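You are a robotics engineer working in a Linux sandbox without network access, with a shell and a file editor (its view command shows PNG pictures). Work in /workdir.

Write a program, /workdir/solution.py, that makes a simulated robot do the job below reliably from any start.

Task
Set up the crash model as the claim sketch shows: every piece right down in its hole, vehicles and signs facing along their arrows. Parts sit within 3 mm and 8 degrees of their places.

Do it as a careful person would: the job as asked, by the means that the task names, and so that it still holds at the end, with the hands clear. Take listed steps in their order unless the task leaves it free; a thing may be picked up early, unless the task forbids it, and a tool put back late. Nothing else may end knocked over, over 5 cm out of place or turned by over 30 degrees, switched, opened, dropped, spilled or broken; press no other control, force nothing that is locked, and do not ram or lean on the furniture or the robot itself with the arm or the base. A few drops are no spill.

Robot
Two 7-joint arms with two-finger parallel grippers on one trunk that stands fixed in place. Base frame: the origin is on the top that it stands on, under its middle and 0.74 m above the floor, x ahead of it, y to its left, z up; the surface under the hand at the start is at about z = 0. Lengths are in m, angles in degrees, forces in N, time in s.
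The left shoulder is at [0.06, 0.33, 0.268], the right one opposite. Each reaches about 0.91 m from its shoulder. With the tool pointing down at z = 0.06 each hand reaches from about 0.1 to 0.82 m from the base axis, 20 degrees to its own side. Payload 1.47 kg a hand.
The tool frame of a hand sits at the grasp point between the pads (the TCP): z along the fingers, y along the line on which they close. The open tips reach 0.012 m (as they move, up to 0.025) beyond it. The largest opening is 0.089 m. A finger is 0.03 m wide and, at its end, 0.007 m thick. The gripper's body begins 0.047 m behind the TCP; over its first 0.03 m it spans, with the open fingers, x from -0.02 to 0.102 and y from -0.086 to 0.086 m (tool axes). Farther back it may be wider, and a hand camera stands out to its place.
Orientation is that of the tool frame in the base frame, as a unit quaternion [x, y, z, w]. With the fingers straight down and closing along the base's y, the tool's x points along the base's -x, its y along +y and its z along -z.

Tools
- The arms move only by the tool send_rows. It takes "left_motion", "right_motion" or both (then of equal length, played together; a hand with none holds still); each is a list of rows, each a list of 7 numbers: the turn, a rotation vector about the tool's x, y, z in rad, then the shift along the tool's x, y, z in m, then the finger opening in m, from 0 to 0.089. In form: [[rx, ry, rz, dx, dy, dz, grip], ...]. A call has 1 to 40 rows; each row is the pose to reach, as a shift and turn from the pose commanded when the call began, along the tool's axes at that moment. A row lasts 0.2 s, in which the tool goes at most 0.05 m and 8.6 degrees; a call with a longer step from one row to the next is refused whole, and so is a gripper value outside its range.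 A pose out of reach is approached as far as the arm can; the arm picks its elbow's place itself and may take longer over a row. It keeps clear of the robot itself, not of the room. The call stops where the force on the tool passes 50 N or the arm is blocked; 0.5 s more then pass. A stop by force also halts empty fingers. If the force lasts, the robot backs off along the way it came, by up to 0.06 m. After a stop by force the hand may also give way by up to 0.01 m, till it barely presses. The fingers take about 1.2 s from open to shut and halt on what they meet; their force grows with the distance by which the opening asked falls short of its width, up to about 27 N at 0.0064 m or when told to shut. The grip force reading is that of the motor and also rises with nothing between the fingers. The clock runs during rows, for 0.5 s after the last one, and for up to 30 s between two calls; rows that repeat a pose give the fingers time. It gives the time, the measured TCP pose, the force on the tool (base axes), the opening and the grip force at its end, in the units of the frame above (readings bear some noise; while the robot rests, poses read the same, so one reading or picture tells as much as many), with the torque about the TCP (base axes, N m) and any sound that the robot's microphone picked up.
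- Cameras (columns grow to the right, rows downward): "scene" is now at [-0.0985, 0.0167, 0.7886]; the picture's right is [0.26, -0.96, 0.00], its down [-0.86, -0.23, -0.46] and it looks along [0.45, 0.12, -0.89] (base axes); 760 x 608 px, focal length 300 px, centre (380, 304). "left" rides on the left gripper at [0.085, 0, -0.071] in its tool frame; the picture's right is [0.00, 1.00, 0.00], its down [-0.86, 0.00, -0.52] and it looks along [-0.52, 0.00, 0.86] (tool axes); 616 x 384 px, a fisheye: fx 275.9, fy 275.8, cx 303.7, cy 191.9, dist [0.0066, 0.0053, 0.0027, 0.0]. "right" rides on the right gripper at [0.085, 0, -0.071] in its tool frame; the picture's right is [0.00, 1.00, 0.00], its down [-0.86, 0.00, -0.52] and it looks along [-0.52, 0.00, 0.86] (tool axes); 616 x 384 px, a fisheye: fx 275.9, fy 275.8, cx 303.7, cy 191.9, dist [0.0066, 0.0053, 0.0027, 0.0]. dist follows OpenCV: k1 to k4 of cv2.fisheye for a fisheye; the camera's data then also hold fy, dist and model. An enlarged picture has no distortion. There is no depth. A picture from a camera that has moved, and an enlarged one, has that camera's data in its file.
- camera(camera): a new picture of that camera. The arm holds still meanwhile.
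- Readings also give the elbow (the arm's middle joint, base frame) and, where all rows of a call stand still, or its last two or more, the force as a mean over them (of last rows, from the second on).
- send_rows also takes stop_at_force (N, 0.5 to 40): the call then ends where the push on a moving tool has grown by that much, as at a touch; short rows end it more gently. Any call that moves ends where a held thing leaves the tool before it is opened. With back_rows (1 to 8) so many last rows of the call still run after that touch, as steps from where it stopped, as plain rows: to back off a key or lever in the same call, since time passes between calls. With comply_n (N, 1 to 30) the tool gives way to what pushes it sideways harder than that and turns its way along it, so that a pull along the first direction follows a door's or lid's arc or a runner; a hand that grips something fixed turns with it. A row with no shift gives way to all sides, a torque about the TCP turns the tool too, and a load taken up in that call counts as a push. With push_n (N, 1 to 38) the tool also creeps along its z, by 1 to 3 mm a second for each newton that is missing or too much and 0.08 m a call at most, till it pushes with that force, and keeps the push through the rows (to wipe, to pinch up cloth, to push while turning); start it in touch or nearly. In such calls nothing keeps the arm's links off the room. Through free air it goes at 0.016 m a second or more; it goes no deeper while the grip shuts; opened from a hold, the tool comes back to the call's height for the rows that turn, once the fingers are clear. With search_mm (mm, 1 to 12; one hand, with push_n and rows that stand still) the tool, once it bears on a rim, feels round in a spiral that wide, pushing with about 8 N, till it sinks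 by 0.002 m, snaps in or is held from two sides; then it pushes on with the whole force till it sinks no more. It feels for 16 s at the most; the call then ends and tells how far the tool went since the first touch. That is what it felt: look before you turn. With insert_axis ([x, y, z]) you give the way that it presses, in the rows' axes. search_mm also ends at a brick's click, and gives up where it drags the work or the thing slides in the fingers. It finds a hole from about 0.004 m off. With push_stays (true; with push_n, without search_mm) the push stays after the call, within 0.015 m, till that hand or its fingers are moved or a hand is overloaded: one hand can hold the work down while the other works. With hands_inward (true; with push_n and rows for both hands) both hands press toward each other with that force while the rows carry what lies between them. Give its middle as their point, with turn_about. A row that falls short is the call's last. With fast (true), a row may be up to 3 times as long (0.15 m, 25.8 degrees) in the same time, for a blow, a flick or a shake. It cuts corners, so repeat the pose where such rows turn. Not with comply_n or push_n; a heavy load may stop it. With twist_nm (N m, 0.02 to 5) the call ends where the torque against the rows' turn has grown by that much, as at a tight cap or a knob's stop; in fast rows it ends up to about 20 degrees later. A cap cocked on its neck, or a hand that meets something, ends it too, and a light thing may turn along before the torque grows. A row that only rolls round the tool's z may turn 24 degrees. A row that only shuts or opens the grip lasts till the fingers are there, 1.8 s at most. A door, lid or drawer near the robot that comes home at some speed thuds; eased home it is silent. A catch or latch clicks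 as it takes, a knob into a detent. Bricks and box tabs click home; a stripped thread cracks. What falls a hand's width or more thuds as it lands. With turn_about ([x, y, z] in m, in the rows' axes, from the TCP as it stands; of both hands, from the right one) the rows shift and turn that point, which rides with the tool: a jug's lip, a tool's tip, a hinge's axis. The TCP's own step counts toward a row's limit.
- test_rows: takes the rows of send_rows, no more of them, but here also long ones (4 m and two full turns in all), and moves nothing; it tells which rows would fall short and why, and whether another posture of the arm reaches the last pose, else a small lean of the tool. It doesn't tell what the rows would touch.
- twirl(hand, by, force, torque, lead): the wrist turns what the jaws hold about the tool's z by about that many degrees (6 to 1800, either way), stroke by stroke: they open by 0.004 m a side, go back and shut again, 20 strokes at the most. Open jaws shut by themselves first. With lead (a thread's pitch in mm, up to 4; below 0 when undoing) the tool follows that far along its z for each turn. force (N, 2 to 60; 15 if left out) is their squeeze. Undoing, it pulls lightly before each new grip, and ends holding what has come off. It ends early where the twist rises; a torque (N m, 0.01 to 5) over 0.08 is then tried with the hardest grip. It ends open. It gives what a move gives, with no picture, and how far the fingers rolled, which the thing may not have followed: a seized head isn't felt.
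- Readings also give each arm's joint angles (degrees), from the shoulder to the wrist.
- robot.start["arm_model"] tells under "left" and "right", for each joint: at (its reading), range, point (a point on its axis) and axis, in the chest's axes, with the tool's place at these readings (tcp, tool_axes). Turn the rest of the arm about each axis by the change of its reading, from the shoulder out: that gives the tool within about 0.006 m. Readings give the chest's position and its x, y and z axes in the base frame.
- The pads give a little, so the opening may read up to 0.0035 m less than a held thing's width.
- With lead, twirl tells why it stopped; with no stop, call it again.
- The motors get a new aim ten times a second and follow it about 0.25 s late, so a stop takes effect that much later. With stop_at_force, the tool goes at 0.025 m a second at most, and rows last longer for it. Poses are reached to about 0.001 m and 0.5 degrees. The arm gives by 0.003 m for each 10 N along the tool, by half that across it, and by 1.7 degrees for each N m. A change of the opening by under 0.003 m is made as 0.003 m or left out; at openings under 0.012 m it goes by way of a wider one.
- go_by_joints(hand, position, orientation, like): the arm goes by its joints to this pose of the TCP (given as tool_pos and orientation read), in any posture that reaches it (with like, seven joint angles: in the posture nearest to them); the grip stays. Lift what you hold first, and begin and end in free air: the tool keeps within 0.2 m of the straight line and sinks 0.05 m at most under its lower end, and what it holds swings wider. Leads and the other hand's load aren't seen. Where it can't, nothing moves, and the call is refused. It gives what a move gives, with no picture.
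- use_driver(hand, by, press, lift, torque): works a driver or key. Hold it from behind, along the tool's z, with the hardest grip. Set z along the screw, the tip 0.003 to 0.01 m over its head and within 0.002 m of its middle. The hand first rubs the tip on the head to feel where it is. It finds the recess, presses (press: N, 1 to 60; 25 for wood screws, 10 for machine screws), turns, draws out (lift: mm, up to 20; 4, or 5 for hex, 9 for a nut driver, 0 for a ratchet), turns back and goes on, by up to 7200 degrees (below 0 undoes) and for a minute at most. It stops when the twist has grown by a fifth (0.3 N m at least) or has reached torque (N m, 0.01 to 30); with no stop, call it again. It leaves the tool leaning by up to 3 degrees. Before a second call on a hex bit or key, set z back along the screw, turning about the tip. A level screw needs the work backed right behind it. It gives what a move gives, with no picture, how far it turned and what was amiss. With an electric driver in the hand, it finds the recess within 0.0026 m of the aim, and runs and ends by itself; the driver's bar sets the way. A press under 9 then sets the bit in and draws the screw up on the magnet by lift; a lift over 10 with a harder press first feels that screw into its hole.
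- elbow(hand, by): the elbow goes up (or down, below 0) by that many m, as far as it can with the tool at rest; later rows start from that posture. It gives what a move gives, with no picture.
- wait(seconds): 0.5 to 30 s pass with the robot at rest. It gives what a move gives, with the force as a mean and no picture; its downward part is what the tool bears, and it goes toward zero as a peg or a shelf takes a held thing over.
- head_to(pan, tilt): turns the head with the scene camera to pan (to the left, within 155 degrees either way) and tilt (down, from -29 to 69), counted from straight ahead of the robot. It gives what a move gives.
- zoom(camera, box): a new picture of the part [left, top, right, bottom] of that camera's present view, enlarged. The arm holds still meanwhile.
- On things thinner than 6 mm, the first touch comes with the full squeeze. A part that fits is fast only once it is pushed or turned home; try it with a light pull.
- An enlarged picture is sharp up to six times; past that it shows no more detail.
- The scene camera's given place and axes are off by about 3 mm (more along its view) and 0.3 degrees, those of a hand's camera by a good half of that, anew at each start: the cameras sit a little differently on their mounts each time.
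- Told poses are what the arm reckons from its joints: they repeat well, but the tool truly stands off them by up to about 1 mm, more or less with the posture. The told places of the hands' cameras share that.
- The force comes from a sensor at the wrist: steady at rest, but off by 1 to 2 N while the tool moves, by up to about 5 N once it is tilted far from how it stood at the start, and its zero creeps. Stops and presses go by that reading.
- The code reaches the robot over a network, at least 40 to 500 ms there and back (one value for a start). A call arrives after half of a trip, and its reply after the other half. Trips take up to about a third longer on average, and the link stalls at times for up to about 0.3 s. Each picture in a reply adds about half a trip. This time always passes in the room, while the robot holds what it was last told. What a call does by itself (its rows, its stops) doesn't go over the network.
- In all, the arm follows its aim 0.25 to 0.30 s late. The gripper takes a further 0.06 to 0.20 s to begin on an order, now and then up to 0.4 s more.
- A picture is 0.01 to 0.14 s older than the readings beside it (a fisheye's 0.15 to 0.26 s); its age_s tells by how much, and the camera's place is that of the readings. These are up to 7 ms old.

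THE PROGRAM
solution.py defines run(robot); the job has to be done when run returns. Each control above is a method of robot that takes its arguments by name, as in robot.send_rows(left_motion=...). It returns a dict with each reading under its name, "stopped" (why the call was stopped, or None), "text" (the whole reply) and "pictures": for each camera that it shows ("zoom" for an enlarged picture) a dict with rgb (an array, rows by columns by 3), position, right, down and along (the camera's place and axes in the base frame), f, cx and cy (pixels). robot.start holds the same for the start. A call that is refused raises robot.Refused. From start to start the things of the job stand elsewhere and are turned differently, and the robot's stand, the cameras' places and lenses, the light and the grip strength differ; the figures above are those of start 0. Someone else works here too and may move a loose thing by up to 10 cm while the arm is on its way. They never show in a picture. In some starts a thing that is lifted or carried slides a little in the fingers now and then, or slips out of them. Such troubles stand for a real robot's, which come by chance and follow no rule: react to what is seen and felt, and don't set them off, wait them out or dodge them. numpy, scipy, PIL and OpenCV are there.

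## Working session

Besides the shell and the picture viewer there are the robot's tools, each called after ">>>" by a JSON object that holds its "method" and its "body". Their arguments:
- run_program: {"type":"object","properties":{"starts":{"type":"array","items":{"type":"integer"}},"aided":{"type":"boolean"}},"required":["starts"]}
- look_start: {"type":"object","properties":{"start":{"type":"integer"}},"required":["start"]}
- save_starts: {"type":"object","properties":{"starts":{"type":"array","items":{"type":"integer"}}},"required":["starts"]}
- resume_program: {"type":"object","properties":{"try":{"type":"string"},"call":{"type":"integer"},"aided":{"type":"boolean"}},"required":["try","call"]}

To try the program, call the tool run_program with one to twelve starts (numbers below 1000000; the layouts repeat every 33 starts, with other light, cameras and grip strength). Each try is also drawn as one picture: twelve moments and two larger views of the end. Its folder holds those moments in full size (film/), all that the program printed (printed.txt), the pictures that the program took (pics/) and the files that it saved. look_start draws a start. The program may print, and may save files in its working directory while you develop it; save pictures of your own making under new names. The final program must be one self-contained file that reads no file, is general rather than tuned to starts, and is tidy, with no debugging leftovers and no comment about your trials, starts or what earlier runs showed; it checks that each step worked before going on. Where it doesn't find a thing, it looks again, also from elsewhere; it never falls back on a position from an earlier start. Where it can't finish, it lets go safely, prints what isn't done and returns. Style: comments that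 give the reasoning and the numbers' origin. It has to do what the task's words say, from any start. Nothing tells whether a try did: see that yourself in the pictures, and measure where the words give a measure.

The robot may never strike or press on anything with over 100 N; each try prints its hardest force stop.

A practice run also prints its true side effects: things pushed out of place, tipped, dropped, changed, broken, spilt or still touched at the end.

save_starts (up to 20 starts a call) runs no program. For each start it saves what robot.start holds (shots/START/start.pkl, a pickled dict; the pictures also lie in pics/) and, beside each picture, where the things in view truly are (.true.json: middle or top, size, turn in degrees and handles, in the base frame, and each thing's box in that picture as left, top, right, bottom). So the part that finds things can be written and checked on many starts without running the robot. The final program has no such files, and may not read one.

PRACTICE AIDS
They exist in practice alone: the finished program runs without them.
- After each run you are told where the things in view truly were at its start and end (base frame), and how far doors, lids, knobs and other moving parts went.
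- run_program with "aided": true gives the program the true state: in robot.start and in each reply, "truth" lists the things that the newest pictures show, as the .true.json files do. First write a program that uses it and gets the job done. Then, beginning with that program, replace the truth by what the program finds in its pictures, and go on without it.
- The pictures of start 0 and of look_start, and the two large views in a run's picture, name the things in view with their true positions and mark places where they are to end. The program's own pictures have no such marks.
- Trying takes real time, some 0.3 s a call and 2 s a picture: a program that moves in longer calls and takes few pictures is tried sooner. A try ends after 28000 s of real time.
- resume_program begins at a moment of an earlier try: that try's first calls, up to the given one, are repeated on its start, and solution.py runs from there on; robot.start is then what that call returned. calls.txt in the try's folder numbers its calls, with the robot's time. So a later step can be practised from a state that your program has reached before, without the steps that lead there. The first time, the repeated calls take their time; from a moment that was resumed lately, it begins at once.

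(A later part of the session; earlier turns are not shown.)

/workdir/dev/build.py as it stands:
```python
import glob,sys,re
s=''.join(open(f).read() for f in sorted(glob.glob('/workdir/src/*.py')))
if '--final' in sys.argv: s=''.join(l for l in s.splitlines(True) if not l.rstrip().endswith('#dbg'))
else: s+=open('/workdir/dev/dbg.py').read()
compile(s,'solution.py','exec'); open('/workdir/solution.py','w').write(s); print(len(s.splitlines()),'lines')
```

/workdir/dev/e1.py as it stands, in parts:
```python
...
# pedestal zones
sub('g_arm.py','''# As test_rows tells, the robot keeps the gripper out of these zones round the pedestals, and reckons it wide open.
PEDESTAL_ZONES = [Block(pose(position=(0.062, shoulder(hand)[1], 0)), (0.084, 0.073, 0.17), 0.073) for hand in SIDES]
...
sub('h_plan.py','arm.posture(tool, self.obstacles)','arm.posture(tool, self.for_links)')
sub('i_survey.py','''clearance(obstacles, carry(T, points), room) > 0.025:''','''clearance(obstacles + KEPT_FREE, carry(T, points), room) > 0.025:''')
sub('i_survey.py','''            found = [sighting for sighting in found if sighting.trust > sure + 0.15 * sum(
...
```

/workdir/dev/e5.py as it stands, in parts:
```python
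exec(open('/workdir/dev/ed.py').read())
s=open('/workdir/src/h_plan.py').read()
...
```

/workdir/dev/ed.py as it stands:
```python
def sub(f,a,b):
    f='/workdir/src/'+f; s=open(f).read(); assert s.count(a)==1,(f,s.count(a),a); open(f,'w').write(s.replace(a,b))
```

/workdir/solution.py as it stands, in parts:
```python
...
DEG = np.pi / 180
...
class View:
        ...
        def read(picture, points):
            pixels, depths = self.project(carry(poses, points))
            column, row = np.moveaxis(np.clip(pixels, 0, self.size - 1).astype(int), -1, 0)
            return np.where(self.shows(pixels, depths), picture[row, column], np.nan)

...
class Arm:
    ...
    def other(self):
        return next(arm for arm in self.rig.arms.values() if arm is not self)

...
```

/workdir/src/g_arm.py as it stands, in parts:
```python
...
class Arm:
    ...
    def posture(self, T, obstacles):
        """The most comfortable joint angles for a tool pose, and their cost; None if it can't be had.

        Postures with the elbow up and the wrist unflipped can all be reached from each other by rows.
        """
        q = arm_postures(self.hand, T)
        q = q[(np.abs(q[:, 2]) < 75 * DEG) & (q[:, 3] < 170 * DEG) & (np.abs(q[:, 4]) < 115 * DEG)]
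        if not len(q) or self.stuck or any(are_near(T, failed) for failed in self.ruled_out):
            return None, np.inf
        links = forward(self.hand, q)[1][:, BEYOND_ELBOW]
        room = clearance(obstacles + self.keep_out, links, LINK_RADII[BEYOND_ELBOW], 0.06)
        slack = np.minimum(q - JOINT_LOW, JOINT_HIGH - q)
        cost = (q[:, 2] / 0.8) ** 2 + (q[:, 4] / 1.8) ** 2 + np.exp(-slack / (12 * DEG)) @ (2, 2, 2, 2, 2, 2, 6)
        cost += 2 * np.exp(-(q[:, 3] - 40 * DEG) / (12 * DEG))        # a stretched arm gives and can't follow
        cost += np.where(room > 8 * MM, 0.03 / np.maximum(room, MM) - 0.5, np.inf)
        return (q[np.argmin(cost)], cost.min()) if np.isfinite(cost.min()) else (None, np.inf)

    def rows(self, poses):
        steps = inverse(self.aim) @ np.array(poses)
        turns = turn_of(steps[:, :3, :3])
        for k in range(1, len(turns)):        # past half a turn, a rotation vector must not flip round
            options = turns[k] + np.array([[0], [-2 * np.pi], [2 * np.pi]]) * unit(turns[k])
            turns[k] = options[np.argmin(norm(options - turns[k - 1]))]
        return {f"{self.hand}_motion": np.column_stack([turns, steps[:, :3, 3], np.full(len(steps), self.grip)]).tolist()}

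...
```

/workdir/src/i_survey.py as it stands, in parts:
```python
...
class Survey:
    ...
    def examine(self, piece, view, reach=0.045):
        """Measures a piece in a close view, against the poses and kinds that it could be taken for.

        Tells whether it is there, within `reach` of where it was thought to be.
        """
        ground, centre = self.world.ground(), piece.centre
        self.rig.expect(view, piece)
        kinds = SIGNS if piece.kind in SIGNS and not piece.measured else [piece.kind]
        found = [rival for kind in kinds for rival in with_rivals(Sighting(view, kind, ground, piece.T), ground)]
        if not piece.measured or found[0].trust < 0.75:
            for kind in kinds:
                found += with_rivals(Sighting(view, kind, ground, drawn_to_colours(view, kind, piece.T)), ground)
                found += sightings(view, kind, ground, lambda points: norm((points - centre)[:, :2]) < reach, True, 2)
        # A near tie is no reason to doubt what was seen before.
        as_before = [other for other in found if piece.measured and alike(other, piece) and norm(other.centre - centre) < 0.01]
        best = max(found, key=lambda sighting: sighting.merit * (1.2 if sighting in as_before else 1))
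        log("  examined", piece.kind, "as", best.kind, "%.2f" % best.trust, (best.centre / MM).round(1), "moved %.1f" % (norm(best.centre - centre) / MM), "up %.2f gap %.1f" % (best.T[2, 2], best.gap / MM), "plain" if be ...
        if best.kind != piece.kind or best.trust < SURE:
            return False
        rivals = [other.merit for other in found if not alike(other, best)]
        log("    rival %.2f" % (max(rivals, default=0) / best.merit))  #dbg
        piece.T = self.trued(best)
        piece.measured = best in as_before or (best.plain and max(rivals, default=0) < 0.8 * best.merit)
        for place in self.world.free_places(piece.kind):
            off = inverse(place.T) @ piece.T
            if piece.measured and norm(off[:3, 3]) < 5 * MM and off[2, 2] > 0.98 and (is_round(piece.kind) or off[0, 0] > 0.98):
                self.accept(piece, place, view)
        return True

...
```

```bash
cd /workdir; cat > dev/e6.py <<'EOF'
exec(open('/workdir/dev/ed.py').read())
sub('g_arm.py','''        q = q[(np.abs(q[:, 2]) < 75 * DEG) & (q[:, 3] < 170 * DEG) & (np.abs(q[:, 4]) < 115 * DEG)]
''','''        q = q[(np.abs(q[:, 2:6]) < np.radians([75, 170, 115, 120])).all(1)]
''')
sub('g_arm.py','''        Postures with the elbow up and the wrist unflipped can all be reached from each other by rows.
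''','''        Postures with the elbow up and the wrist unflipped can all be reached from each other by rows.
        With the wrist bent by over 120 degrees, the camera may meet the forearm.
''')
EOF
python dev/e6.py; python dev/build.py; cp solution.py dev/solution_023.py; export OMP_NUM_THREADS=1; (python dev/mock.py w_8 0 1 > v/mk1.txt 2>&1 & python dev/mock.py w_23 0.1 3 > v/mk2.txt 2>&1; wait); cat v/mk1.txt v/mk2.txt; grep -h "SETBACK\|FAULT\|STUCK\|rise\|END\|no way" runs/mock_w_8_1/log.txt runs/mock_w_23_3/log.txt | cut -c1-200
```

```text
2672 lines
The model is set up.
truly placed 15 robot s 503 real s 153
peak MB 474.752
/workdir/dev/mock.py:41: RuntimeWarning: invalid value encountered in arccos
  r['truth']=[dict(name=inv[p.kind],centre=p.centre,yaw=yaw_of(p.T)/DEG+90*(p.kind in SIGNS),tilt=np.degrees(np.arccos(min(1,p.T[2,2])))) for p in TW.pieces]
Not in place: bus
truly placed 14 robot s 1309 real s 337
peak MB 664.512
[110] SETBACK Setback('the stop sign has to be seen from another side') 
[143] END [] 502.6999999999988
[4] FAULT moved holder
[65] FAULT moved bus
[107] FAULT drop bus
[107] SETBACK Setback('the bus slipped out') 
[116] SETBACK ValueError('cannot convert float NaN to integer') Traceback (most recent call last):
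[118] SETBACK ValueError('cannot convert float NaN to integer') Traceback (most recent call last):
[119] SETBACK ValueError('cannot convert float NaN to integer') Traceback (most recent call last):
[122] SETBACK ValueError('cannot convert float NaN to integer') Traceback (most recent call last):
[124] SETBACK ValueError('cannot convert float NaN to integer') Traceback (most recent call last):
[125] SETBACK ValueError('cannot convert float NaN to integer') Traceback (most recent call last):
[127] SETBACK ValueError('cannot convert float NaN to integer') Traceback (most recent call last):
[128] SETBACK ValueError('cannot convert float NaN to integer') Traceback (most recent call last):
[131] SETBACK ValueError('cannot convert float NaN to integer') Traceback (most recent call last):
[133] SETBACK ValueError('cannot convert float NaN to integer') Traceback (most recent call last):
[140] FAULT moved bus
[163] SETBACK Setback('the stop sign has to be seen from another side') 
[167] SETBACK Setback('the stop sign has to be seen from another side') 
[172] FAULT slide stop sign [-4.42 -3.62] 4.36557345038669
[174] SETBACK Setback("the stop sign won't go in") 
[178] SETBACK Setback('the stop sign has to be seen from another side') 
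[205] FAULT drop tree
[205] SETBACK Setback('the tree slipped out') 
[212] FAULT moved holder
[213] FAULT moved board
[217] FAULT moved tree
[217] FAULT moved tree
[233] FAULT moved holder
[246] FAULT moved tree
[253] FAULT moved holder
[255] FAULT moved holder
[286] FAULT moved holder
[293] FAULT moved stop sign
[294] SETBACK Setback('the stop sign is not where it was') 
[323] END ['bus'] 1308.8000000000018
```

```bash
cd /workdir; sed -i 's/np.arccos(min(1,p.T\[2,2\]))/np.arccos(np.clip(p.T[2,2],-1,1))/' dev/mock.py; grep -n -B9 -A12 -m1 "another side" runs/mock_w_8_1/log.txt | cut -c1-170; echo; grep -n "examined stop\|another side\|MOVE stop" -A1 runs/020_start4/log.txt | grep -v "^--" | cut -c1-170 | head -70
```

```text
405-[109] MOVE stop sign up 1.00 left w5 tip [ 0.  3. 37.] lean -10/-10 cost 2.5 -> OWN t=330
406-[109]   posture off [ 24.  -2. -23.   0. -11.  -1.   9.] links 100 mm
407-[110]   picture 80 left t=337
408-[110]     refit board share 0.95 [0.03 0.08 0.05] [ 0.06 -0.03 -0.02]
409-[110]     refit holder share 0.98 [ 0.03  0.04 -0.03] [-0.02 -0.08 -0.01]
410-[110]   examined stop sign as stop sign 0.97 [375.  377.   55.1] moved 0.1 up 1.00 gap -0.1 
411-[110]     rival 0.83
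412-[110]     trued 0.97 -> 0.97 [-0.   -0.08 -0.18]
413-[110]       truth: err [ 0.  -0.1 -0.3] yaw 180 tilt 0/0 z 0.055178835645768476
414:[110] SETBACK Setback('the stop sign has to be seen from another side') 
415-[110]   posture off [-0. -0.  0.  0.  0. -0.  0.] links 85 mm
416-[110]   picture 81 left t=340
417-[110]     refit board share 0.98 [-0.23  0.13  0.03] [0.05 0.08 0.01]
418-[110]     refit holder share 1.00 [-0.    0.08  0.05] [-0.05  0.08  0.03]
419-[114]   examined stop sign as stop sign 0.97 [375.1 377.   55. ] moved 0.2 up 1.00 gap -0.1 plain
420-[114]     rival 0.14
421-[114]     trued 0.97 -> 0.97 [-0.09  0.04  0.12]
422-[114] MOVE stop sign up 1.00 left w5 tip [ 0.  3. 37.] lean -10/-10 cost 2.5 -> OWN t=340
423-[114]   posture off [ 16.  -1. -16.   0.  -7.  -1.   6.] links 100 mm
424-[114]   picture 82 left t=343
425-[114]     refit board share 0.94 [ 0.33 -0.2  -0.02] [-0.07 -0.02  0.02]
426-[114]     refit holder share 0.97 [-0.01 -0.12 -0.03] [ 0.07 -0.02  0.  ]

99:[61]   examined stop sign as stop sign 0.88 [337.  311.   46.4] moved 2.7 up 1.00 gap 0.1 
100-[61]     rival 0.49
116:[68]   examined stop sign as stop sign 0.94 [337.3 311.5  46.3] moved 0.6 up 1.00 gap 0.1 
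117-[68]     rival 0.98
148:[74]   examined stop sign as school sign 0.83 [ 319.  -195.8   47.7] moved 3.8 up 1.00 gap -0.1 
149-[74]   picture 35 right t=174
167:[81]   examined stop sign as stop sign 0.89 [ 318.1 -195.4   46.4] moved 4.4 up 1.00 gap 0.1 plain
168-[81]     rival 0.15
219:[94]   examined stop sign as stop sign 0.89 [336.6 311.5  46.3] moved 0.7 up 1.00 gap 0.2 plain
220-[94]     rival 0.19
1023:[301] MOVE stop sign up 1.00 left w5 tip [ 0. -3. 37.] lean -10/-10 cost 2.2 -> OWN t=1081
1024-[301]   posture off [-4.  1.  6. -1. -4.  1.  2.] links 100 mm
1029:[301]   examined stop sign as stop sign 0.87 [ 320.5 -198.3   46.3] moved 3.8 up 1.00 gap -0.0 
1030-[301]     rival 0.71
1033:[301] SETBACK Setback('the stop sign has to be seen from another side') 
1034-[301]   posture off [ 35.  -1. -30.  -1.  -5.   0.   4.] links 100 mm
1040:[303]   examined stop sign as stop sign 0.90 [ 319.3 -194.5   46.3] moved 4.0 up 1.00 gap 0.2 plain
1041-[303]     rival 0.17
1045:[307] MOVE stop sign up 1.00 right w5 tip [ 0.  3. 37.] lean -10/-10 cost 2.4 -> OWN t=1110
1046-[307]   posture off [-17.  -2.  17.   0.   8.  -1.  -7.] links 100 mm
1049:[307]   examined stop sign as stop sign 0.88 [ 320.7 -194.3   46. ] moved 1.5 up 1.00 gap 0.2 
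1050-[307]     rival 0.80
1078:[311] MOVE stop sign up 1.00 right w5 tip [ 0. -3. 37.] lean -10/-10 cost 2.5 -> OWN t=1147
1079-[311]   posture off [-16.  -1.  23.   1. -19.  -1.  10.] links 100 mm
1083:[311]   examined stop sign as stop sign 0.94 [338.1 308.2  45.7] moved 3.6 up 1.00 gap 0.1 
1084-[311]     rival 0.72
1087:[311] SETBACK Setback('the stop sign has to be seen from another side') 
1088-[311]   posture off [ 16.  -1. -13.   0.  -2.   0.   2.] links 100 mm
1093:[313]   examined stop sign as stop sign 0.93 [337.2 311.6  46.1] moved 3.6 up 1.00 gap 0.1 
1094-[313]     rival 0.99
1100:[316]   examined stop sign as stop sign 0.89 [336.7 311.4  46.3] moved 0.5 up 1.00 gap 0.2 plain
1101-[316]     rival 0.27
1105:[319] MOVE stop sign up 1.00 right w5 tip [ 0. -3. 37.] lean -10/-10 cost 3.4 -> OWN t=1176
1106-[319]   posture off [ 32.  -2. -27.   0.  -5.   0.   5.] links 100 mm
1112:[319]   examined stop sign as stop sign 0.92 [338.3 308.4  45.5] moved 3.5 up 1.00 gap 0.1 
1113-[319]     rival 0.83
1116:[319] SETBACK Setback('the stop sign has to be seen from another side') 
1117-[319]   posture off [ 15.  -1. -13.   0.  -2.  -0.   2.] links 100 mm
1122:[321]   examined stop sign as stop sign 0.93 [337.3 311.3  46. ] moved 3.3 up 1.00 gap -0.0 
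1123-[321]     rival 0.92
1129:[324]   examined stop sign as stop sign 0.88 [336.6 311.4  46.4] moved 0.7 up 1.00 gap 0.3 plain
1130-[324]     rival 0.19
1134:[327] MOVE stop sign up 1.00 left w5 tip [ 0. -5. 38.] lean -20/-20 cost 3.6 -> OWN t=1210
1135-[327]   posture off [ 18.  -1. -18.  -1.  -8.   3.   7.] links 95 mm
1139:[327]   examined stop sign as stop sign 0.90 [338.  309.2  45.4] moved 2.7 up 1.00 gap -0.2 
1140-[327]     rival 1.01
```

```bash
cd /workdir; cat > dev/e7.py <<'EOF'
exec(open('/workdir/dev/ed.py').read())
sub('i_survey.py','''        # A near tie is no reason to doubt what was seen before.
''','''        # Neither a near tie nor a view of a sign's edge is a reason to doubt what was seen before.
''')
sub('i_survey.py','''        best = max(found, key=lambda sighting: sighting.merit * (1.2''','''        if any(other.trust > 0.7 for other in as_before):
            found = [other for other in found if other.plain or other in as_before]
        best = max(found, key=lambda sighting: sighting.merit * (1.2''')
EOF
python dev/e7.py; python dev/build.py; cp solution.py dev/solution_023.py; export OMP_NUM_THREADS=1; (python dev/mock.py w_8 0 1 > v/mk1.txt 2>&1 & python dev/mock.py w_23 0.1 3 > v/mk2.txt 2>&1; wait); cat v/mk1.txt v/mk2.txt; grep -h "SETBACK\|FAULT\|STUCK\|rise\|END\|no way" runs/mock_w_8_1/log.txt runs/mock_w_23_3/log.txt | cut -c1-200
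```

```text
2674 lines
The model is set up.
truly placed 15 robot s 492 real s 149
peak MB 474.552
The model is set up.
truly placed 15 robot s 621 real s 190
peak MB 546.216
[144] END [] 492.4999999999988
[5] FAULT moved holder
[69] FAULT moved bus
[112] FAULT drop bus
[112] SETBACK Setback('the bus slipped out') 
[156] FAULT slide stop sign [ 4.07 -1.02] 7.357959129086103
[174] FAULT slide tree [-0.21  0.85] -2.0832552610406907
[185] END [] 620.6999999999983
```

>>> {"method": "run_program", "body": {"starts": [4,30,8,12,23,24,32], "aided": true}}

```text
start 4: the program ran to its end; ended at 1102 s after 754 calls; force stops 0; side effects: none; picture: runs/023_start4/film.png
truly, at the start (base frame, m): model pickup middle [0.323, -0.349, 0.019], turned 37.0 degrees; model car middle [0.167, 0.309, 0.016], turned 40.0 degrees; model bus middle [0.188, 0.496, 0.014], turned 165.0 degrees; model van middle [0.185, -0.334, 0.021], turned -71.0 degrees; model barrel middle [0.379, 0.552, 0.016], turned -63.0 degrees; model barrel middle [0.074, -0.19, 0.016], turned -165.0 degrees; model hydrant middle [0.083, 0.096, 0.018], turned 149.0 degrees; impact marker middle [0.256, -0.247, 0.04], turned -96.0 degrees; stop sign middle [0.321, -0.196, 0.046], turned -96.0 degrees; stop sign middle [0.339, 0.311, 0.046], turned -90.0 degrees; speed limit sign middle [0.339, 0.421, 0.046], turned -90.0 degrees; school sign middle [0.444, -0.195, 0.039], turned -94.0 degrees; model street lamp middle [0.375, -0.257, 0.05], turned -96.0 degrees; model tree middle [0.104, -0.024, 0.035], turned 154.0 degrees; model tree middle [0.3, 0.464, 0.035], turned 159.0 degrees; leaflet middle [0.568, 0.268, 0.133], turned -90.0 degrees
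truly, at the end (base frame, m): model pickup middle [0.27, 0.037, 0.029], turned 15.0 degrees; model car middle [0.278, 0.11, 0.027], turned -90.0 degrees; model bus middle [0.388, 0.092, 0.033], turned 180.0 degrees; model van middle [0.322, -0.055, 0.031], turned 91.0 degrees; model barrel middle [0.195, 0.048, 0.027], turned 180.0 degrees; model barrel middle [0.278, 0.18, 0.027], turned 180.0 degrees; model hydrant middle [0.23, 0.136, 0.029], turned -179.0 degrees; impact marker middle [0.332, 0.058, 0.042], turned 180.0 degrees; stop sign middle [0.23, -0.002, 0.048], turned -90.0 degrees; stop sign middle [0.37, 0.136, 0.048], turned 91.0 degrees; speed limit sign middle [0.23, 0.22, 0.048], turned -180.0 degrees; school sign middle [0.37, -0.08, 0.05], turned 0.0 degrees; model street lamp middle [0.37, -0.002, 0.052], turned -179.0 degrees; model tree middle [0.195, -0.055, 0.046], turned -179.0 degrees; model tree middle [0.405, 0.18, 0.046], turned -178.0 degrees; lollipop middle [0.451, -0.76, 0.167], turned 0.0 degrees
The model is set up.

start 30: the program ran to its end; ended at 1072 s after 648 calls; force stops 0; side effects: none; picture: runs/023_start30/film.png
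truly, at the start (base frame, m): model pickup middle [0.124, -0.233, 0.018], turned -54.0 degrees; model car middle [0.142, 0.276, 0.016], turned 84.0 degrees; model bus middle [0.165, 0.436, 0.014], turned -152.0 degrees; model van middle [0.455, -0.423, 0.014], turned -13.0 degrees; model barrel middle [0.48, 0.316, 0.016], turned 92.0 degrees; model barrel middle [0.37, -0.463, 0.016], turned 2.0 degrees; model hydrant middle [0.489, 0.402, 0.018], turned 10.0 degrees; impact marker middle [0.315, -0.3, 0.04], turned -90.0 degrees; stop sign middle [0.375, -0.243, 0.046], turned -90.0 degrees; stop sign middle [0.375, 0.277, 0.046], turned -90.0 degrees; speed limit sign middle [0.375, 0.387, 0.046], turned -90.0 degrees; school sign middle [0.335, -0.412, 0.039], turned -144.0 degrees; model street lamp middle [0.435, -0.298, 0.05], turned -90.0 degrees; model tree middle [0.483, -0.287, 0.035], turned 87.0 degrees; model tree middle [0.356, 0.494, 0.035], turned -108.0 degrees; claim sketch middle [0.623, -0.227, 0.133], turned -89.0 degrees
truly, at the end (base frame, m): model pickup middle [0.32, -0.013, 0.029], turned 14.0 degrees; model car middle [0.328, 0.06, 0.027], turned -90.0 degrees; model bus middle [0.438, 0.042, 0.033], turned 180.0 degrees; model van middle [0.372, -0.105, 0.031], turned 90.0 degrees; model barrel middle [0.245, -0.002, 0.027], turned -177.0 degrees; model barrel middle [0.328, 0.13, 0.027], turned 2.0 degrees; model hydrant middle [0.28, 0.086, 0.029], turned -90.0 degrees; impact marker middle [0.382, 0.008, 0.042], turned -90.0 degrees; stop sign middle [0.42, 0.086, 0.048], turned 90.0 degrees; stop sign middle [0.28, -0.052, 0.048], turned -89.0 degrees; speed limit sign middle [0.28, 0.17, 0.048], turned -180.0 degrees;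 school sign middle [0.42, -0.13, 0.05], turned 1.0 degrees; model street lamp middle [0.42, -0.052, 0.052], turned 0.0 degrees; model tree middle [0.455, 0.13, 0.046], turned 90.0 degrees; model tree middle [0.245, -0.105, 0.046], turned 180.0 degrees; lollipop middle [0.501, -0.81, 0.167], turned 0.0 degrees
The model is set up.

start 8: the program ran to its end; ended at 854 s after 599 calls; force stops 0; side effects: none; picture: runs/023_start8/film.png
truly, at the start (base frame, m): model pickup middle [0.119, -0.003, 0.018], turned -58.0 degrees; model car middle [0.102, 0.242, 0.016], turned 170.0 degrees; model bus middle [0.259, 0.615, 0.022], turned -97.0 degrees; model van middle [0.185, -0.201, 0.02], turned 29.0 degrees; model barrel middle [0.501, 0.488, 0.016], turned 73.0 degrees; model barrel middle [0.397, -0.343, 0.016], turned 32.0 degrees; model hydrant middle [0.318, 0.326, 0.018], turned 95.0 degrees; impact marker middle [0.3, -0.189, 0.04], turned -93.0 degrees; stop sign middle [0.363, -0.135, 0.046], turned -93.0 degrees; stop sign middle [0.375, 0.377, 0.046], turned -90.0 degrees; speed limit sign middle [0.375, 0.487, 0.046], turned -90.0 degrees; school sign middle [0.328, -0.32, 0.039], turned -56.0 degrees; model street lamp middle [0.42, -0.193, 0.05], turned -93.0 degrees; model tree middle [0.485, -0.217, 0.035], turned -164.0 degrees; model tree middle [0.314, 0.589, 0.035], turned 157.0 degrees; leaflet middle [0.627, 0.4, 0.133], turned -90.0 degrees
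truly, at the end (base frame, m): model pickup middle [0.32, 0.087, 0.029], turned 15.0 degrees; model car middle [0.328, 0.16, 0.027], turned -91.0 degrees; model bus middle [0.438, 0.142, 0.033], turned 180.0 degrees; model van middle [0.372, -0.005, 0.031], turned 90.0 degrees; model barrel middle [0.245, 0.098, 0.027], turned -93.0 degrees; model barrel middle [0.328, 0.23, 0.027], turned -90.0 degrees; model hydrant middle [0.28, 0.186, 0.029], turned 91.0 degrees; impact marker middle [0.382, 0.108, 0.042], turned -90.0 degrees; stop sign middle [0.28, 0.048, 0.048], turned -89.0 degrees; stop sign middle [0.42, 0.186, 0.048], turned 90.0 degrees; speed limit sign middle [0.28, 0.27, 0.048], turned 179.0 degrees; school sign middle [0.42, -0.03, 0.05], turned 0.0 degrees; model street lamp middle [0.42, 0.048, 0.052], turned 180.0 degrees; model tree middle [0.455, 0.23, 0.046], turned 89.0 degrees; model tree middle [0.245, -0.005, 0.046], turned 2.0 degrees; candy bowl middle [0.5, -0.74, 0.183], turned 0.0 degrees
The model is set up.

start 12: the program ran to its end; ended at 1400 s after 799 calls; force stops 0; side effects: none; picture: runs/023_start12/film.png
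truly, at the start (base frame, m): model pickup middle [0.374, -0.49, 0.018], turned 175.0 degrees; model car middle [0.226, 0.489, 0.016], turned 149.0 degrees; model van middle [0.182, -0.421, 0.019], turned -15.0 degrees; model barrel middle [0.486, 0.362, 0.016], turned 117.0 degrees; model barrel middle [0.1, -0.254, 0.016], turned -145.0 degrees; model hydrant middle [0.133, 0.053, 0.018], turned 74.0 degrees; impact marker middle [0.297, -0.289, 0.04], turned -86.0 degrees; stop sign middle [0.353, -0.228, 0.046], turned -86.0 degrees; stop sign middle [0.343, 0.279, 0.046], turned -91.0 degrees; speed limit sign middle [0.345, 0.389, 0.046], turned -91.0 degrees; school sign middle [0.428, -0.418, 0.005], turned -171.0 degrees; model street lamp middle [0.416, -0.278, 0.05], turned -86.0 degrees; model tree middle [0.484, -0.285, 0.035], turned 9.0 degrees; model tree middle [0.528, 0.269, 0.028], turned 97.0 degrees; crossroads board middle [0.35, 0.02, 0.01], turned -90.0 degrees; leaflet middle [0.626, 0.253, 0.133], turned -91.0 degrees
truly, at the end (base frame, m): model pickup middle [0.32, -0.013, 0.029], turned 16.0 degrees; model car middle [0.328, 0.06, 0.027], turned -89.0 degrees; model bus middle [0.438, 0.042, 0.033], turned 180.0 degrees; model van middle [0.372, -0.105, 0.031], turned 90.0 degrees; model barrel middle [0.328, 0.13, 0.027], turned 0.0 degrees; model barrel middle [0.245, -0.002, 0.027], turned 91.0 degrees; model hydrant middle [0.28, 0.086, 0.029], turned -180.0 degrees; impact marker middle [0.382, 0.008, 0.042], turned 179.0 degrees; stop sign middle [0.42, 0.086, 0.048], turned 89.0 degrees; stop sign middle [0.28, -0.052, 0.048], turned -89.0 degrees; speed limit sign middle [0.28, 0.17, 0.048], turned -180.0 degrees; school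 sign middle [0.42, -0.13, 0.05], turned 0.0 degrees; model street lamp middle [0.42, -0.052, 0.052], turned 90.0 degrees; model tree middle [0.245, -0.105, 0.046], turned 179.0 degrees; model tree middle [0.455, 0.13, 0.046], turned 180.0 degrees; lollipop middle [0.501, -0.81, 0.167], turned 0.0 degrees
The model is set up.

start 23: the program ran to its end; ended at 1025 s after 593 calls; force stops 0; side effects: none; picture: runs/023_start23/film.png
truly, at the start (base frame, m): model pickup middle [0.114, -0.102, 0.018], turned 88.0 degrees; model car middle [0.134, 0.404, 0.016], turned -19.0 degrees; model bus middle [0.2, 0.485, 0.022], turned -131.0 degrees; model van middle [0.224, -0.316, 0.014], turned 147.0 degrees; model barrel middle [0.428, 0.595, 0.016], turned -22.0 degrees; model barrel middle [0.494, -0.134, 0.016], turned -32.0 degrees; model hydrant middle [0.492, 0.389, 0.018], turned -96.0 degrees; impact marker middle [0.315, -0.2, 0.04], turned -90.0 degrees; stop sign middle [0.375, -0.143, 0.046], turned -90.0 degrees; stop sign middle [0.376, 0.37, 0.046], turned -89.0 degrees; speed limit sign middle [0.373, 0.48, 0.046], turned -89.0 degrees; school sign middle [0.463, -0.329, 0.039], turned 123.0 degrees; model street lamp middle [0.435, -0.198, 0.05], turned -90.0 degrees; model tree middle [0.11, 0.055, 0.035], turned 13.0 degrees; model tree middle [0.296, 0.567, 0.035], turned -135.0 degrees; claim sketch middle [0.629, -0.108, 0.133], turned -92.0 degrees
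truly, at the end (base frame, m): model pickup middle [0.32, 0.087, 0.029], turned 15.0 degrees; model car middle [0.328, 0.16, 0.027], turned -90.0 degrees; model bus middle [0.438, 0.142, 0.033], turned 180.0 degrees; model van middle [0.372, -0.005, 0.031], turned 89.0 degrees; model barrel middle [0.245, 0.098, 0.027], turned -90.0 degrees; model barrel middle [0.328, 0.23, 0.027], turned -180.0 degrees; model hydrant middle [0.28, 0.186, 0.029], turned 91.0 degrees; impact marker middle [0.382, 0.108, 0.042], turned -90.0 degrees; stop sign middle [0.28, 0.048, 0.048], turned -91.0 degrees; stop sign middle [0.42, 0.186, 0.048], turned 90.0 degrees; speed limit sign middle [0.28, 0.27, 0.048], turned -180.0 degrees; school sign middle [0.42, -0.03, 0.05], turned 0.0 degrees; model street lamp middle [0.42, 0.048, 0.052], turned -180.0 degrees; model tree middle [0.245, -0.005, 0.046], turned 88.0 degrees; model tree middle [0.455, 0.23, 0.046], turned 90.0 degrees; candy bowl middle [0.5, -0.74, 0.183], turned 0.0 degrees
The model is set up.

start 24: the program ran to its end; ended at 1281 s after 659 calls; force stops 0; side effects: none; picture: runs/023_start24/film.png
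truly, at the start (base frame, m): model pickup middle [0.197, -0.414, 0.014], turned -83.0 degrees; model car middle [0.491, 0.234, 0.016], turned 85.0 degrees; model bus middle [0.269, 0.367, 0.014], turned 163.0 degrees; model van middle [0.257, -0.28, 0.014], turned 0.0 degrees; model barrel middle [0.14, 0.075, 0.016], turned 81.0 degrees; model barrel middle [0.098, -0.231, 0.016], turned 18.0 degrees; model hydrant middle [0.427, 0.39, 0.018], turned -144.0 degrees; impact marker middle [0.331, -0.405, 0.04], turned -89.0 degrees; stop sign middle [0.39, -0.347, 0.046], turned -89.0 degrees; stop sign middle [0.375, 0.177, 0.046], turned -90.0 degrees; speed limit sign middle [0.375, 0.287, 0.046], turned -90.0 degrees; school sign middle [0.459, -0.497, 0.039], turned -71.0 degrees; model street lamp middle [0.451, -0.401, 0.05], turned -89.0 degrees; model tree middle [0.227, -0.523, 0.035], turned 105.0 degrees; model tree middle [0.368, 0.353, 0.035], turned -70.0 degrees; leaflet middle [0.627, 0.136, 0.133], turned -91.0 degrees
truly, at the end (base frame, m): model pickup middle [0.32, -0.113, 0.029], turned 15.0 degrees; model car middle [0.328, -0.04, 0.027], turned -90.0 degrees; model bus middle [0.438, -0.058, 0.033], turned -180.0 degrees; model van middle [0.372, -0.205, 0.031], turned 90.0 degrees; model barrel middle [0.245, -0.102, 0.027], turned 88.0 degrees; model barrel middle [0.328, 0.03, 0.027], turned -177.0 degrees; model hydrant middle [0.28, -0.014, 0.029], turned -180.0 degrees; impact marker middle [0.382, -0.092, 0.042], turned 0.0 degrees; stop sign middle [0.42, -0.014, 0.048], turned 89.0 degrees; stop sign middle [0.28, -0.152, 0.048], turned -91.0 degrees; speed limit sign middle [0.28, 0.07, 0.048], turned -180.0 degrees; school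 sign middle [0.42, -0.23, 0.05], turned -1.0 degrees; model street lamp middle [0.42, -0.152, 0.052], turned -90.0 degrees; model tree middle [0.245, -0.205, 0.046], turned -178.0 degrees; model tree middle [0.455, 0.03, 0.046], turned 88.0 degrees
The model is set up.

start 32: the program ran to its end; ended at 1074 s after 609 calls; force stops 0; side effects: none; picture: runs/023_start32/film.png
truly, at the start (base frame, m): model pickup middle [0.156, -0.152, 0.014], turned 76.0 degrees; model car middle [0.222, 0.606, 0.016], turned -162.0 degrees; model bus middle [0.413, 0.611, 0.022], turned -166.0 degrees; model van middle [0.095, -0.02, 0.019], turned 43.0 degrees; model barrel middle [0.271, 0.539, 0.016], turned -176.0 degrees; model barrel middle [0.292, -0.336, 0.016], turned 2.0 degrees; model hydrant middle [0.43, 0.329, 0.018], turned 111.0 degrees; impact marker middle [0.297, -0.191, 0.04], turned -85.0 degrees; stop sign middle [0.352, -0.129, 0.046], turned -85.0 degrees; stop sign middle [0.375, 0.377, 0.046], turned -90.0 degrees; speed limit sign middle [0.375, 0.487, 0.046], turned -90.0 degrees; school sign middle [0.369, -0.346, 0.039], turned 80.0 degrees; model street lamp middle [0.416, -0.179, 0.05], turned -85.0 degrees; model tree middle [0.213, -0.291, 0.035], turned 179.0 degrees; model tree middle [0.469, 0.431, 0.035], turned 151.0 degrees; claim sketch middle [0.617, -0.11, 0.133], turned -95.0 degrees
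truly, at the end (base frame, m): model pickup middle [0.32, 0.087, 0.029], turned 15.0 degrees; model car middle [0.328, 0.16, 0.027], turned -90.0 degrees; model bus middle [0.438, 0.142, 0.033], turned -180.0 degrees; model van middle [0.372, -0.005, 0.031], turned 90.0 degrees; model barrel middle [0.245, 0.098, 0.027], turned 0.0 degrees; model barrel middle [0.328, 0.23, 0.027], turned -91.0 degrees; model hydrant middle [0.28, 0.186, 0.029], turned -180.0 degrees; impact marker middle [0.382, 0.108, 0.042], turned -89.0 degrees; stop sign middle [0.42, 0.186, 0.048], turned 90.0 degrees; stop sign middle [0.28, 0.048, 0.048], turned -90.0 degrees; speed limit sign middle [0.28, 0.27, 0.048], turned -180.0 degrees; school sign middle [0.42, -0.03, 0.05], turned 0.0 degrees; model street lamp middle [0.42, 0.048, 0.052], turned -177.0 degrees; model tree middle [0.245, -0.005, 0.046], turned 90.0 degrees; model tree middle [0.455, 0.23, 0.046], turned 178.0 degrees; candy bowl middle [0.5, -0.74, 0.183], turned 0.0 degrees
The model is set up.
```

```bash
cd /workdir; cat dev/sum.sh; for s in 4 30 8 12 23 24 32; do echo "== $s"; grep -n "SETBACK\|STUCK\|rise\|unwound\|no way\|no plan\|searched\|REVIEW\|END\|ROUGH" runs/023_start$s/log.txt | cut -c1-140; done
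```

```text
#!/bin/bash
# sum.sh run... : one line per move
for r in "$@"; do echo "== $r"; grep -h "MOVE\|in hand\|sits?\|pushed\|SETBACK\|no way\|no plan\|REVIEW\|END\|unwound\|stopped\|FAULT\|searched" /workdir/runs/$r/log.txt | sed 's/^\[[0-9]*\] *//' | awk '/^MOVE/{s=$0; sub(/tip \[[^]]*\] /,"",s); sub(/^MOVE /,"",s); printf "\n%s:",s; next} /in hand/{printf " %s",$4; next} /pushed/{printf " L%s",$3; next} /sits/{ if ($0 !~ /scene/) {for(i=1;i<=NF;i++) if($i=="share") printf " C%s",$(i+1)}; next} /^no plan/{if ($0!=last) printf " [%s]",$0; last=$0; next} {printf " [%s]",substr($0,1,70)}'; echo; done
== 4
201:[68] no plan for car
234:[74] no plan for car
235:[80] MOVE car up 0.93 right w51 tip [ 1.  6. 15.] lean -30/-30 cost 11.5 -> ROUGH t=256
244:[85]   replan car up 0.93 right w51 tip [ 1.  6. 15.] lean -30/-30 cost 9.5 -> ROUGH
247:[85]     searched 30: 0.15 -> 0.21
248:[85]     searched 90: 0.15 -> 0.22
251:[85]   put car up 0.92 right w28 tip [-1.  8. 15.] lean -30/-30 cost 0.5 -> ROUGH
254:[85]     searched 30: 0.26 -> 0.29
255:[86]     searched 90: 0.26 -> 0.29
353:[100] SETBACK Setback("the bus didn't stay") 
585:[126] SETBACK Setback('the stop sign slipped out') 
626:[170]     searched 30: 0.68 -> 0.77
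637:[171]   rise [0. 0. 1.]
638:[171]   rise [0. 0. 1.]
639:[171]   unwound [-56. -40.   6. 145.  -8.  84. -51.] [-57. -40.   7. 145.  -8.  84. -51.]
640:[171]   no way
867:[191] REVIEW t=1083
906:[194] END [] 1101.6
== 30
158:[68]   no way
162:[70]   no way
176:[74]     searched 30: 0.31 -> 0.50
177:[75]     searched 90: 0.31 -> 0.46
183:[75]     searched 30: 0.35 -> 0.46
184:[75]     searched 90: 0.35 -> 0.46
326:[125]     searched 30: 0.64 -> 0.35
753:[165] REVIEW t=1039
800:[171] END [] 1072.1
== 8
691:[123] REVIEW t=836
730:[126] END [] 853.6
== 12
561:[196]     searched 30: 0.52 -> 0.91
564:[196] SETBACK Setback('there is no place for the school sign') 
715:[257] no plan for school sign
742:[289] no plan for school sign
774:[328] no plan for school sign
809:[369] no plan for school sign
914:[395] REVIEW t=1367
963:[403] END [] 1400.1
== 23
265:[84]     searched 30: 0.51 -> 0.80
690:[135] REVIEW t=998
731:[139] END [] 1025.2
== 24
749:[186] REVIEW t=1239
799:[194] END [] 1280.4
== 32
235:[74]   rise [0.7  0.13 0.71]
236:[74]   rise [0. 0. 1.]
240:[74]   no way
720:[128]     searched 30: 0.60 -> 0.89
737:[129] REVIEW t=1046
777:[133] END [] 1073.7
```

View /workdir/runs/023_start12/film.png

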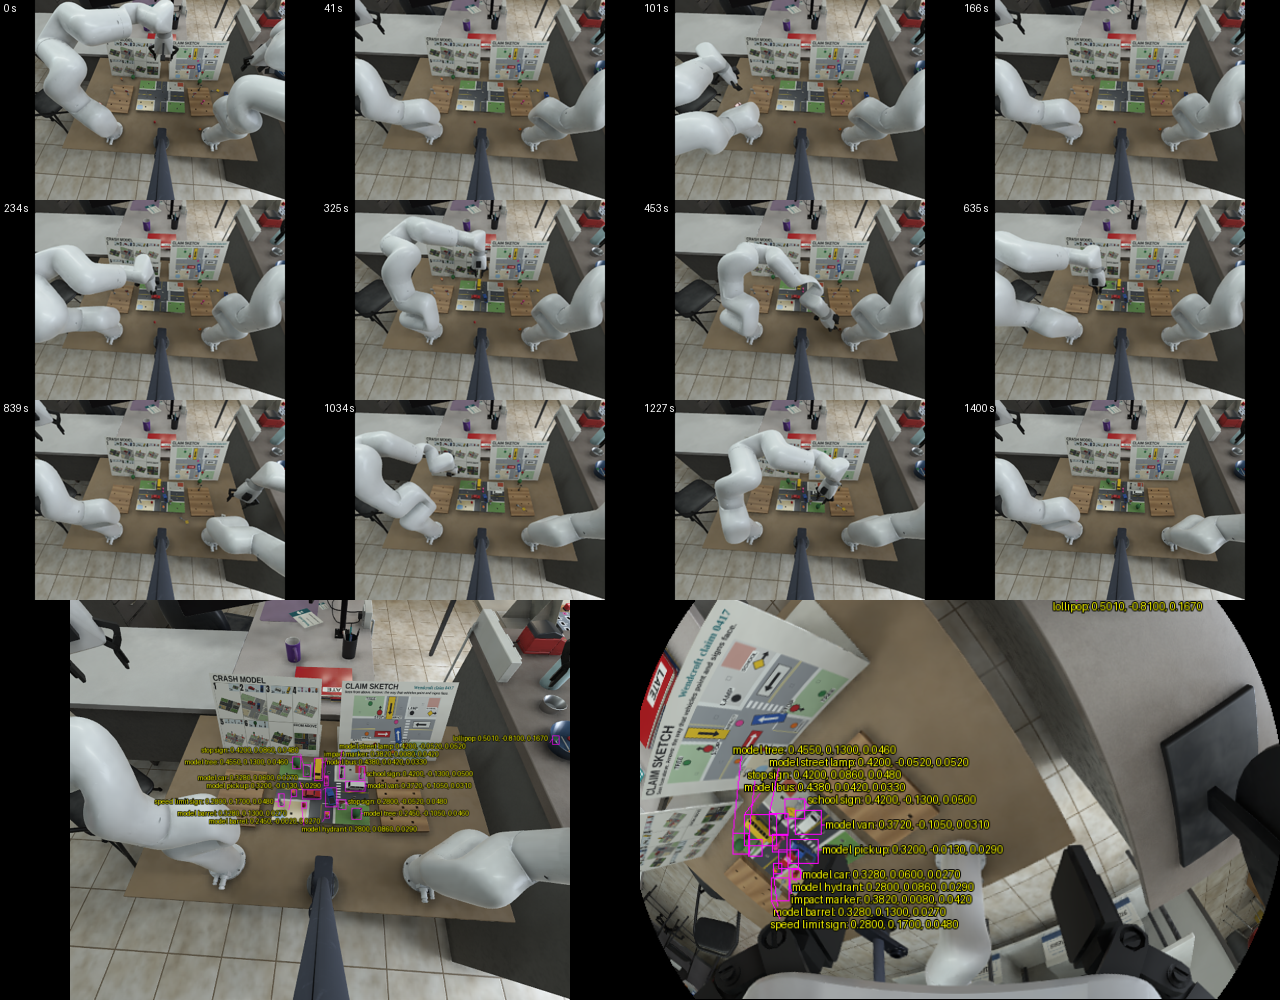

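```bash
cd /workdir; bash dev/sum.sh 023_start12 023_start4 023_start30 | cut -c1-260
```

```text
== 023_start12

car up 1.00 left w24 lean -10/-10 cost 5.1 -> OWN t=190: 0.91 0.89 0.76 L-1.3 C0.74
pickup up 1.00 right w24 lean -10/-10 cost 3.6 -> OWN t=230: 0.88 0.79 0.84 L-0.1 C0.78
bus up 0.96 left w24 lean -37/-20 cost 4.2 -> OWN t=275: 0.81 0.69 0.83 L0.6 C0.87
marker up 1.00 left w14 lean -20/-20 cost 3.1 -> OWN t=325: 0.96 0.80 0.85 L1.0 C0.97
hydrant up 1.00 left w15 lean -15/-15 cost 3.7 -> OWN t=363: 0.93 0.85 0.88 L-0.3 C0.77
barrel up 1.00 left w15 lean -15/-15 cost 3.1 -> OWN t=400: 0.90 0.92 0.86 L0.2 C0.90
barrel up 1.00 left w15 lean -35/-35 cost 8.7 -> OWN t=438: 0.83 0.91 0.86 L1.7 C0.91
stop sign up 1.00 left w5 lean -10/-10 cost 2.3 -> OWN t=486: 0.77 0.76 0.78 0.80 L-0.4 C0.86
stop sign up 1.00 left w5 lean -20/-20 cost 2.7 -> OWN t=532: 0.89 0.82 0.90 L-0.2 C0.94
speed sign up 1.00 left w5 lean -20/-20 cost 2.7 -> OWN t=570: 0.87 0.86 0.85 L-0.1 C0.92
school sign up -0.07 right w14 lean 17/16 cost 7.5 -> flat [ 1.  -0.  -0.1] t=613: 0.84 0.86 [stopped: send_rows stopped in row 6 (right hand): the force on the too]
school sign up -0.05 right w14 lean 17/16 cost 6.6 -> flat [ 1.  -0.  -0.1] t=694: 0.93 [searched 30: 0.52 -> 0.91] 0.91 [SETBACK Setback('there is no place for the school sign') ] [stopped: send_rows stopped in row 10 (right hand): the force on the to]
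van up 0.94 right w24 lean -20/-40 cost 5.9 -> hole t=833: 0.82 0.80 0.80 L8.8 0.81 L0.1 C0.87
van up 1.00 left w24 lean 30/30 cost 4.7 -> OWN t=901: 0.77 0.76 0.75 L0.2 C0.86
school sign up -0.07 left w14 lean 17/16 cost 6.6 -> flat [ 1.  -0.  -0.1] t=945: 0.91 0.93 [stopped: send_rows stopped in row 6 (left hand): the force on the tool] [no plan for school sign]
tree up -0.68 left w32 lean 35/-16 cost 6.5 -> flat [-1.  0.  0.] t=1001: 0.91 0.90 [stopped: send_rows stopped in row 6 (left hand): the force on the tool]
tree up 0.02 left w32 lean 59/-30 cost 7.2 -> OWN t=1051: 0.85 0.92 0.88 L0.9 C0.92
tree up 1.00 left w32 lean -18/-20 cost 3.9 -> OWN t=1120: 0.68 0.95 0.93 L1.4 C0.90
lamp up 1.00 left w13 lean -20/-20 cost 3.4 -> OWN t=1196: 0.96 0.85 0.93 L0.3 C0.93
school sign up -0.04 left w14 lean 18/16 cost 6.5 -> flat [ 1.  -0.  -0.1] t=1266: 0.91 0.94 [stopped: send_rows stopped in row 6 (left hand): the force on the tool]
school sign up -0.03 right w5 lean 52/-40 cost 11.9 -> OWN t=1299: 0.95 0.75 0.92 L9.0 0.93 L8.8 0.93 L-0.2 C0.82 [REVIEW t=1367] C0.94 C0.82 [END [] 1400.1]
== 023_start4
 [no plan for car]
pickup up 0.93 right w24 lean -15/-20 cost 3.9 -> OWN t=209: 0.83 0.81 0.83 L-0.3 C0.85
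car up 0.93 right w51 lean -30/-30 cost 11.5 -> ROUGH t=256: [searched 30: 0.15 -> 0.21] [searched 90: 0.15 -> 0.22] 0.15 [searched 30: 0.26 -> 0.29] [searched 90: 0.26 -> 0.29] 0.26 [stopped: send_rows stopped in row 1 (right hand): the force on the too] [sto
car up 0.93 right w24 lean -19/-40 cost 3.1 -> OWN t=296: 0.93 0.88 0.91 L-0.4 C0.80
van up 0.93 right w72 lean 40/40 cost 10.9 -> OWN t=330: 0.91 0.74 0.89 L-0.1 C0.90
bus up -0.09 left w43 lean 50/-40 cost 7.1 -> flat [1. 0. 0.] t=372: 0.78 0.83 [stopped: send_rows stopped in row 1 (left hand): the held thing left t] [stopped: send_rows stopped in row 2 (left hand): the force on the tool] [SETBACK Setback("the bus didn't st
bus up 0.00 left w24 lean 60/-30 cost 7.0 -> OWN t=430: 0.74 0.71 0.79 L-0.5 C0.84
marker up 1.00 left w14 lean -20/-20 cost 3.1 -> OWN t=471: 0.92 0.82 0.84 L-0.4 C0.98
hydrant up 1.00 right w15 lean -15/-15 cost 4.3 -> OWN t=513: 0.90 0.85 0.92 L0.9 C0.81
barrel up 1.00 left w15 lean -15/-15 cost 3.9 -> OWN t=555: 0.91 0.88 0.82 L-1.2 C0.90
barrel up 1.00 left w15 lean -30/-30 cost 4.2 -> OWN t=603: 0.89 0.89 0.88 L-1.1 C0.88
stop sign up 1.00 left w5 lean -10/-10 cost 2.1 -> OWN t=642: 0.85 0.71 0.80 L0.2 C0.77
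stop sign up 1.00 left w5 lean -20/-20 cost 3.1 -> OWN t=680: 0.84 [stopped: send_rows stopped in row 11 (left hand): the held thing left ] [SETBACK Setback('the stop sign slipped out') ]
stop sign up -0.07 left w14 lean -16/-16 cost 8.2 -> flat [ 1.   0.  -0.1] t=720: 0.80 [searched 30: 0.68 -> 0.77] 0.68 [stopped: send_rows stopped in row 6 (left hand): the force on the tool]
stop sign up -0.07 left w27 lean 64/-30 cost 14.5 -> OWN t=786: [unwound [-56. -40.   6. 145.  -8.  84. -51.] [-57. -40.   7. 145.  -8.] [no way] 0.93 0.87 0.80 L-1.2 C0.87
stop sign up 1.00 left w5 lean -10/-10 cost 2.4 -> OWN t=836: 0.82 0.74 0.78 L-0.5 C0.90
speed sign up 1.00 left w5 lean -30/-30 cost 3.2 -> OWN t=871: 0.84 0.82 0.86 L-0.6 C0.89
school sign up 1.00 left w5 lean -10/-10 cost 2.2 -> OWN t=913: 0.82 0.82 0.77 L0.0 C0.76
tree up 1.00 left w32 lean -7/-10 cost 3.6 -> OWN t=958: 0.90 0.91 0.93 L0.6 C0.93
tree up 1.00 left w32 lean -20/-20 cost 3.7 -> OWN t=996: 0.93 0.88 0.91 L10.0 0.92 L-0.1 C0.92
lamp up 1.00 left w13 lean -10/-10 cost 3.3 -> OWN t=1046: 0.94 0.84 0.89 L-0.7 C0.93 [REVIEW t=1083] C0.86 [END [] 1101.6]
== 023_start30

car up 1.00 right w28 lean 50/50 cost 13.2 -> flat [0. 0. 1.] t=158: [no way] [no way] [searched 30: 0.31 -> 0.50] [searched 90: 0.31 -> 0.46] 0.31 [searched 30: 0.35 -> 0.46] [searched 90: 0.35 -> 0.46] 0.35 [stopped: send_rows stopped in row 3 (left hand): t
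car up 0.94 left w24 lean -21/-0 cost 2.9 -> OWN t=226: 0.81 0.77 0.81 L-1.0 C0.74
pickup up 1.00 left w74 lean -30/-30 cost 8.6 -> OWN t=268: 0.88 0.85 0.84 L-0.4 C0.83
van up -0.09 right w27 lean 40/-50 cost 13.7 -> flat [1. 0. 0.] t=309: 0.92 0.85 [stopped: send_rows stopped in row 6 (right hand): the force on the too]
van up 0.00 right w24 lean 50/-40 cost 5.1 -> OWN t=361: 0.92 0.87 0.91 L-0.1 C0.90
bus up -0.08 left w43 lean -31/-30 cost 6.3 -> flat [ 0.   1.  -0.1] t=400: 0.83 [searched 30: 0.64 -> 0.35] 0.64 [stopped: send_rows stopped in row 6 (left hand): the force on the tool]
bus up -0.08 left w43 lean 50/-40 cost 7.2 -> flat [1. 0. 0.] t=473: 0.89 0.89 [stopped: send_rows stopped in row 6 (left hand): the force on the tool]
bus up -0.00 right w24 lean -40/50 cost 5.6 -> OWN t=508: 0.92 0.93 0.91 L0.8 C0.90
marker up 1.00 right w14 lean -20/-20 cost 3.1 -> OWN t=558: 0.94 0.85 0.89 L0.0 C0.95
hydrant up 1.00 left w15 lean -15/-15 cost 4.6 -> OWN t=595: 0.92 0.90 0.91 L0.2 C0.96
barrel up 1.00 left w15 lean -10/-10 cost 3.8 -> OWN t=640: 0.86 0.83 0.83 L6.4 L-1.1 C0.90
barrel up 1.00 right w15 lean -10/-10 cost 3.9 -> OWN t=691: 0.93 0.93 0.93 L-0.3 C0.90
stop sign up 1.00 right w5 lean -10/-10 cost 2.3 -> OWN t=736: 0.89 0.89 0.82 L-0.1 C0.91
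stop sign up 1.00 right w5 lean 0/-0 cost 2.5 -> OWN t=780: 0.79 0.86 0.83 L0.4 C0.92
speed sign up 1.00 left w5 lean -10/-10 cost 3.3 -> OWN t=820: 0.91 0.86 0.90 L-0.9 C0.88
school sign up 1.00 right w5 lean -20/-20 cost 3.4 -> OWN t=864: 0.78 0.78 0.80 L0.0 C0.84
tree up 1.00 left w32 lean -20/-20 cost 4.2 -> OWN t=910: 0.83 0.89 0.83 L0.5 C0.91
tree up 1.00 left w32 lean -20/-20 cost 4.0 -> OWN t=956: 0.95 0.95 0.94 L1.2 C0.89
lamp up 1.00 left w13 lean -20/-20 cost 3.5 -> OWN t=994: 0.94 0.90 0.93 L-0.8 C0.94 [REVIEW t=1039] C0.92 C0.90 [END [] 1072.1]
```

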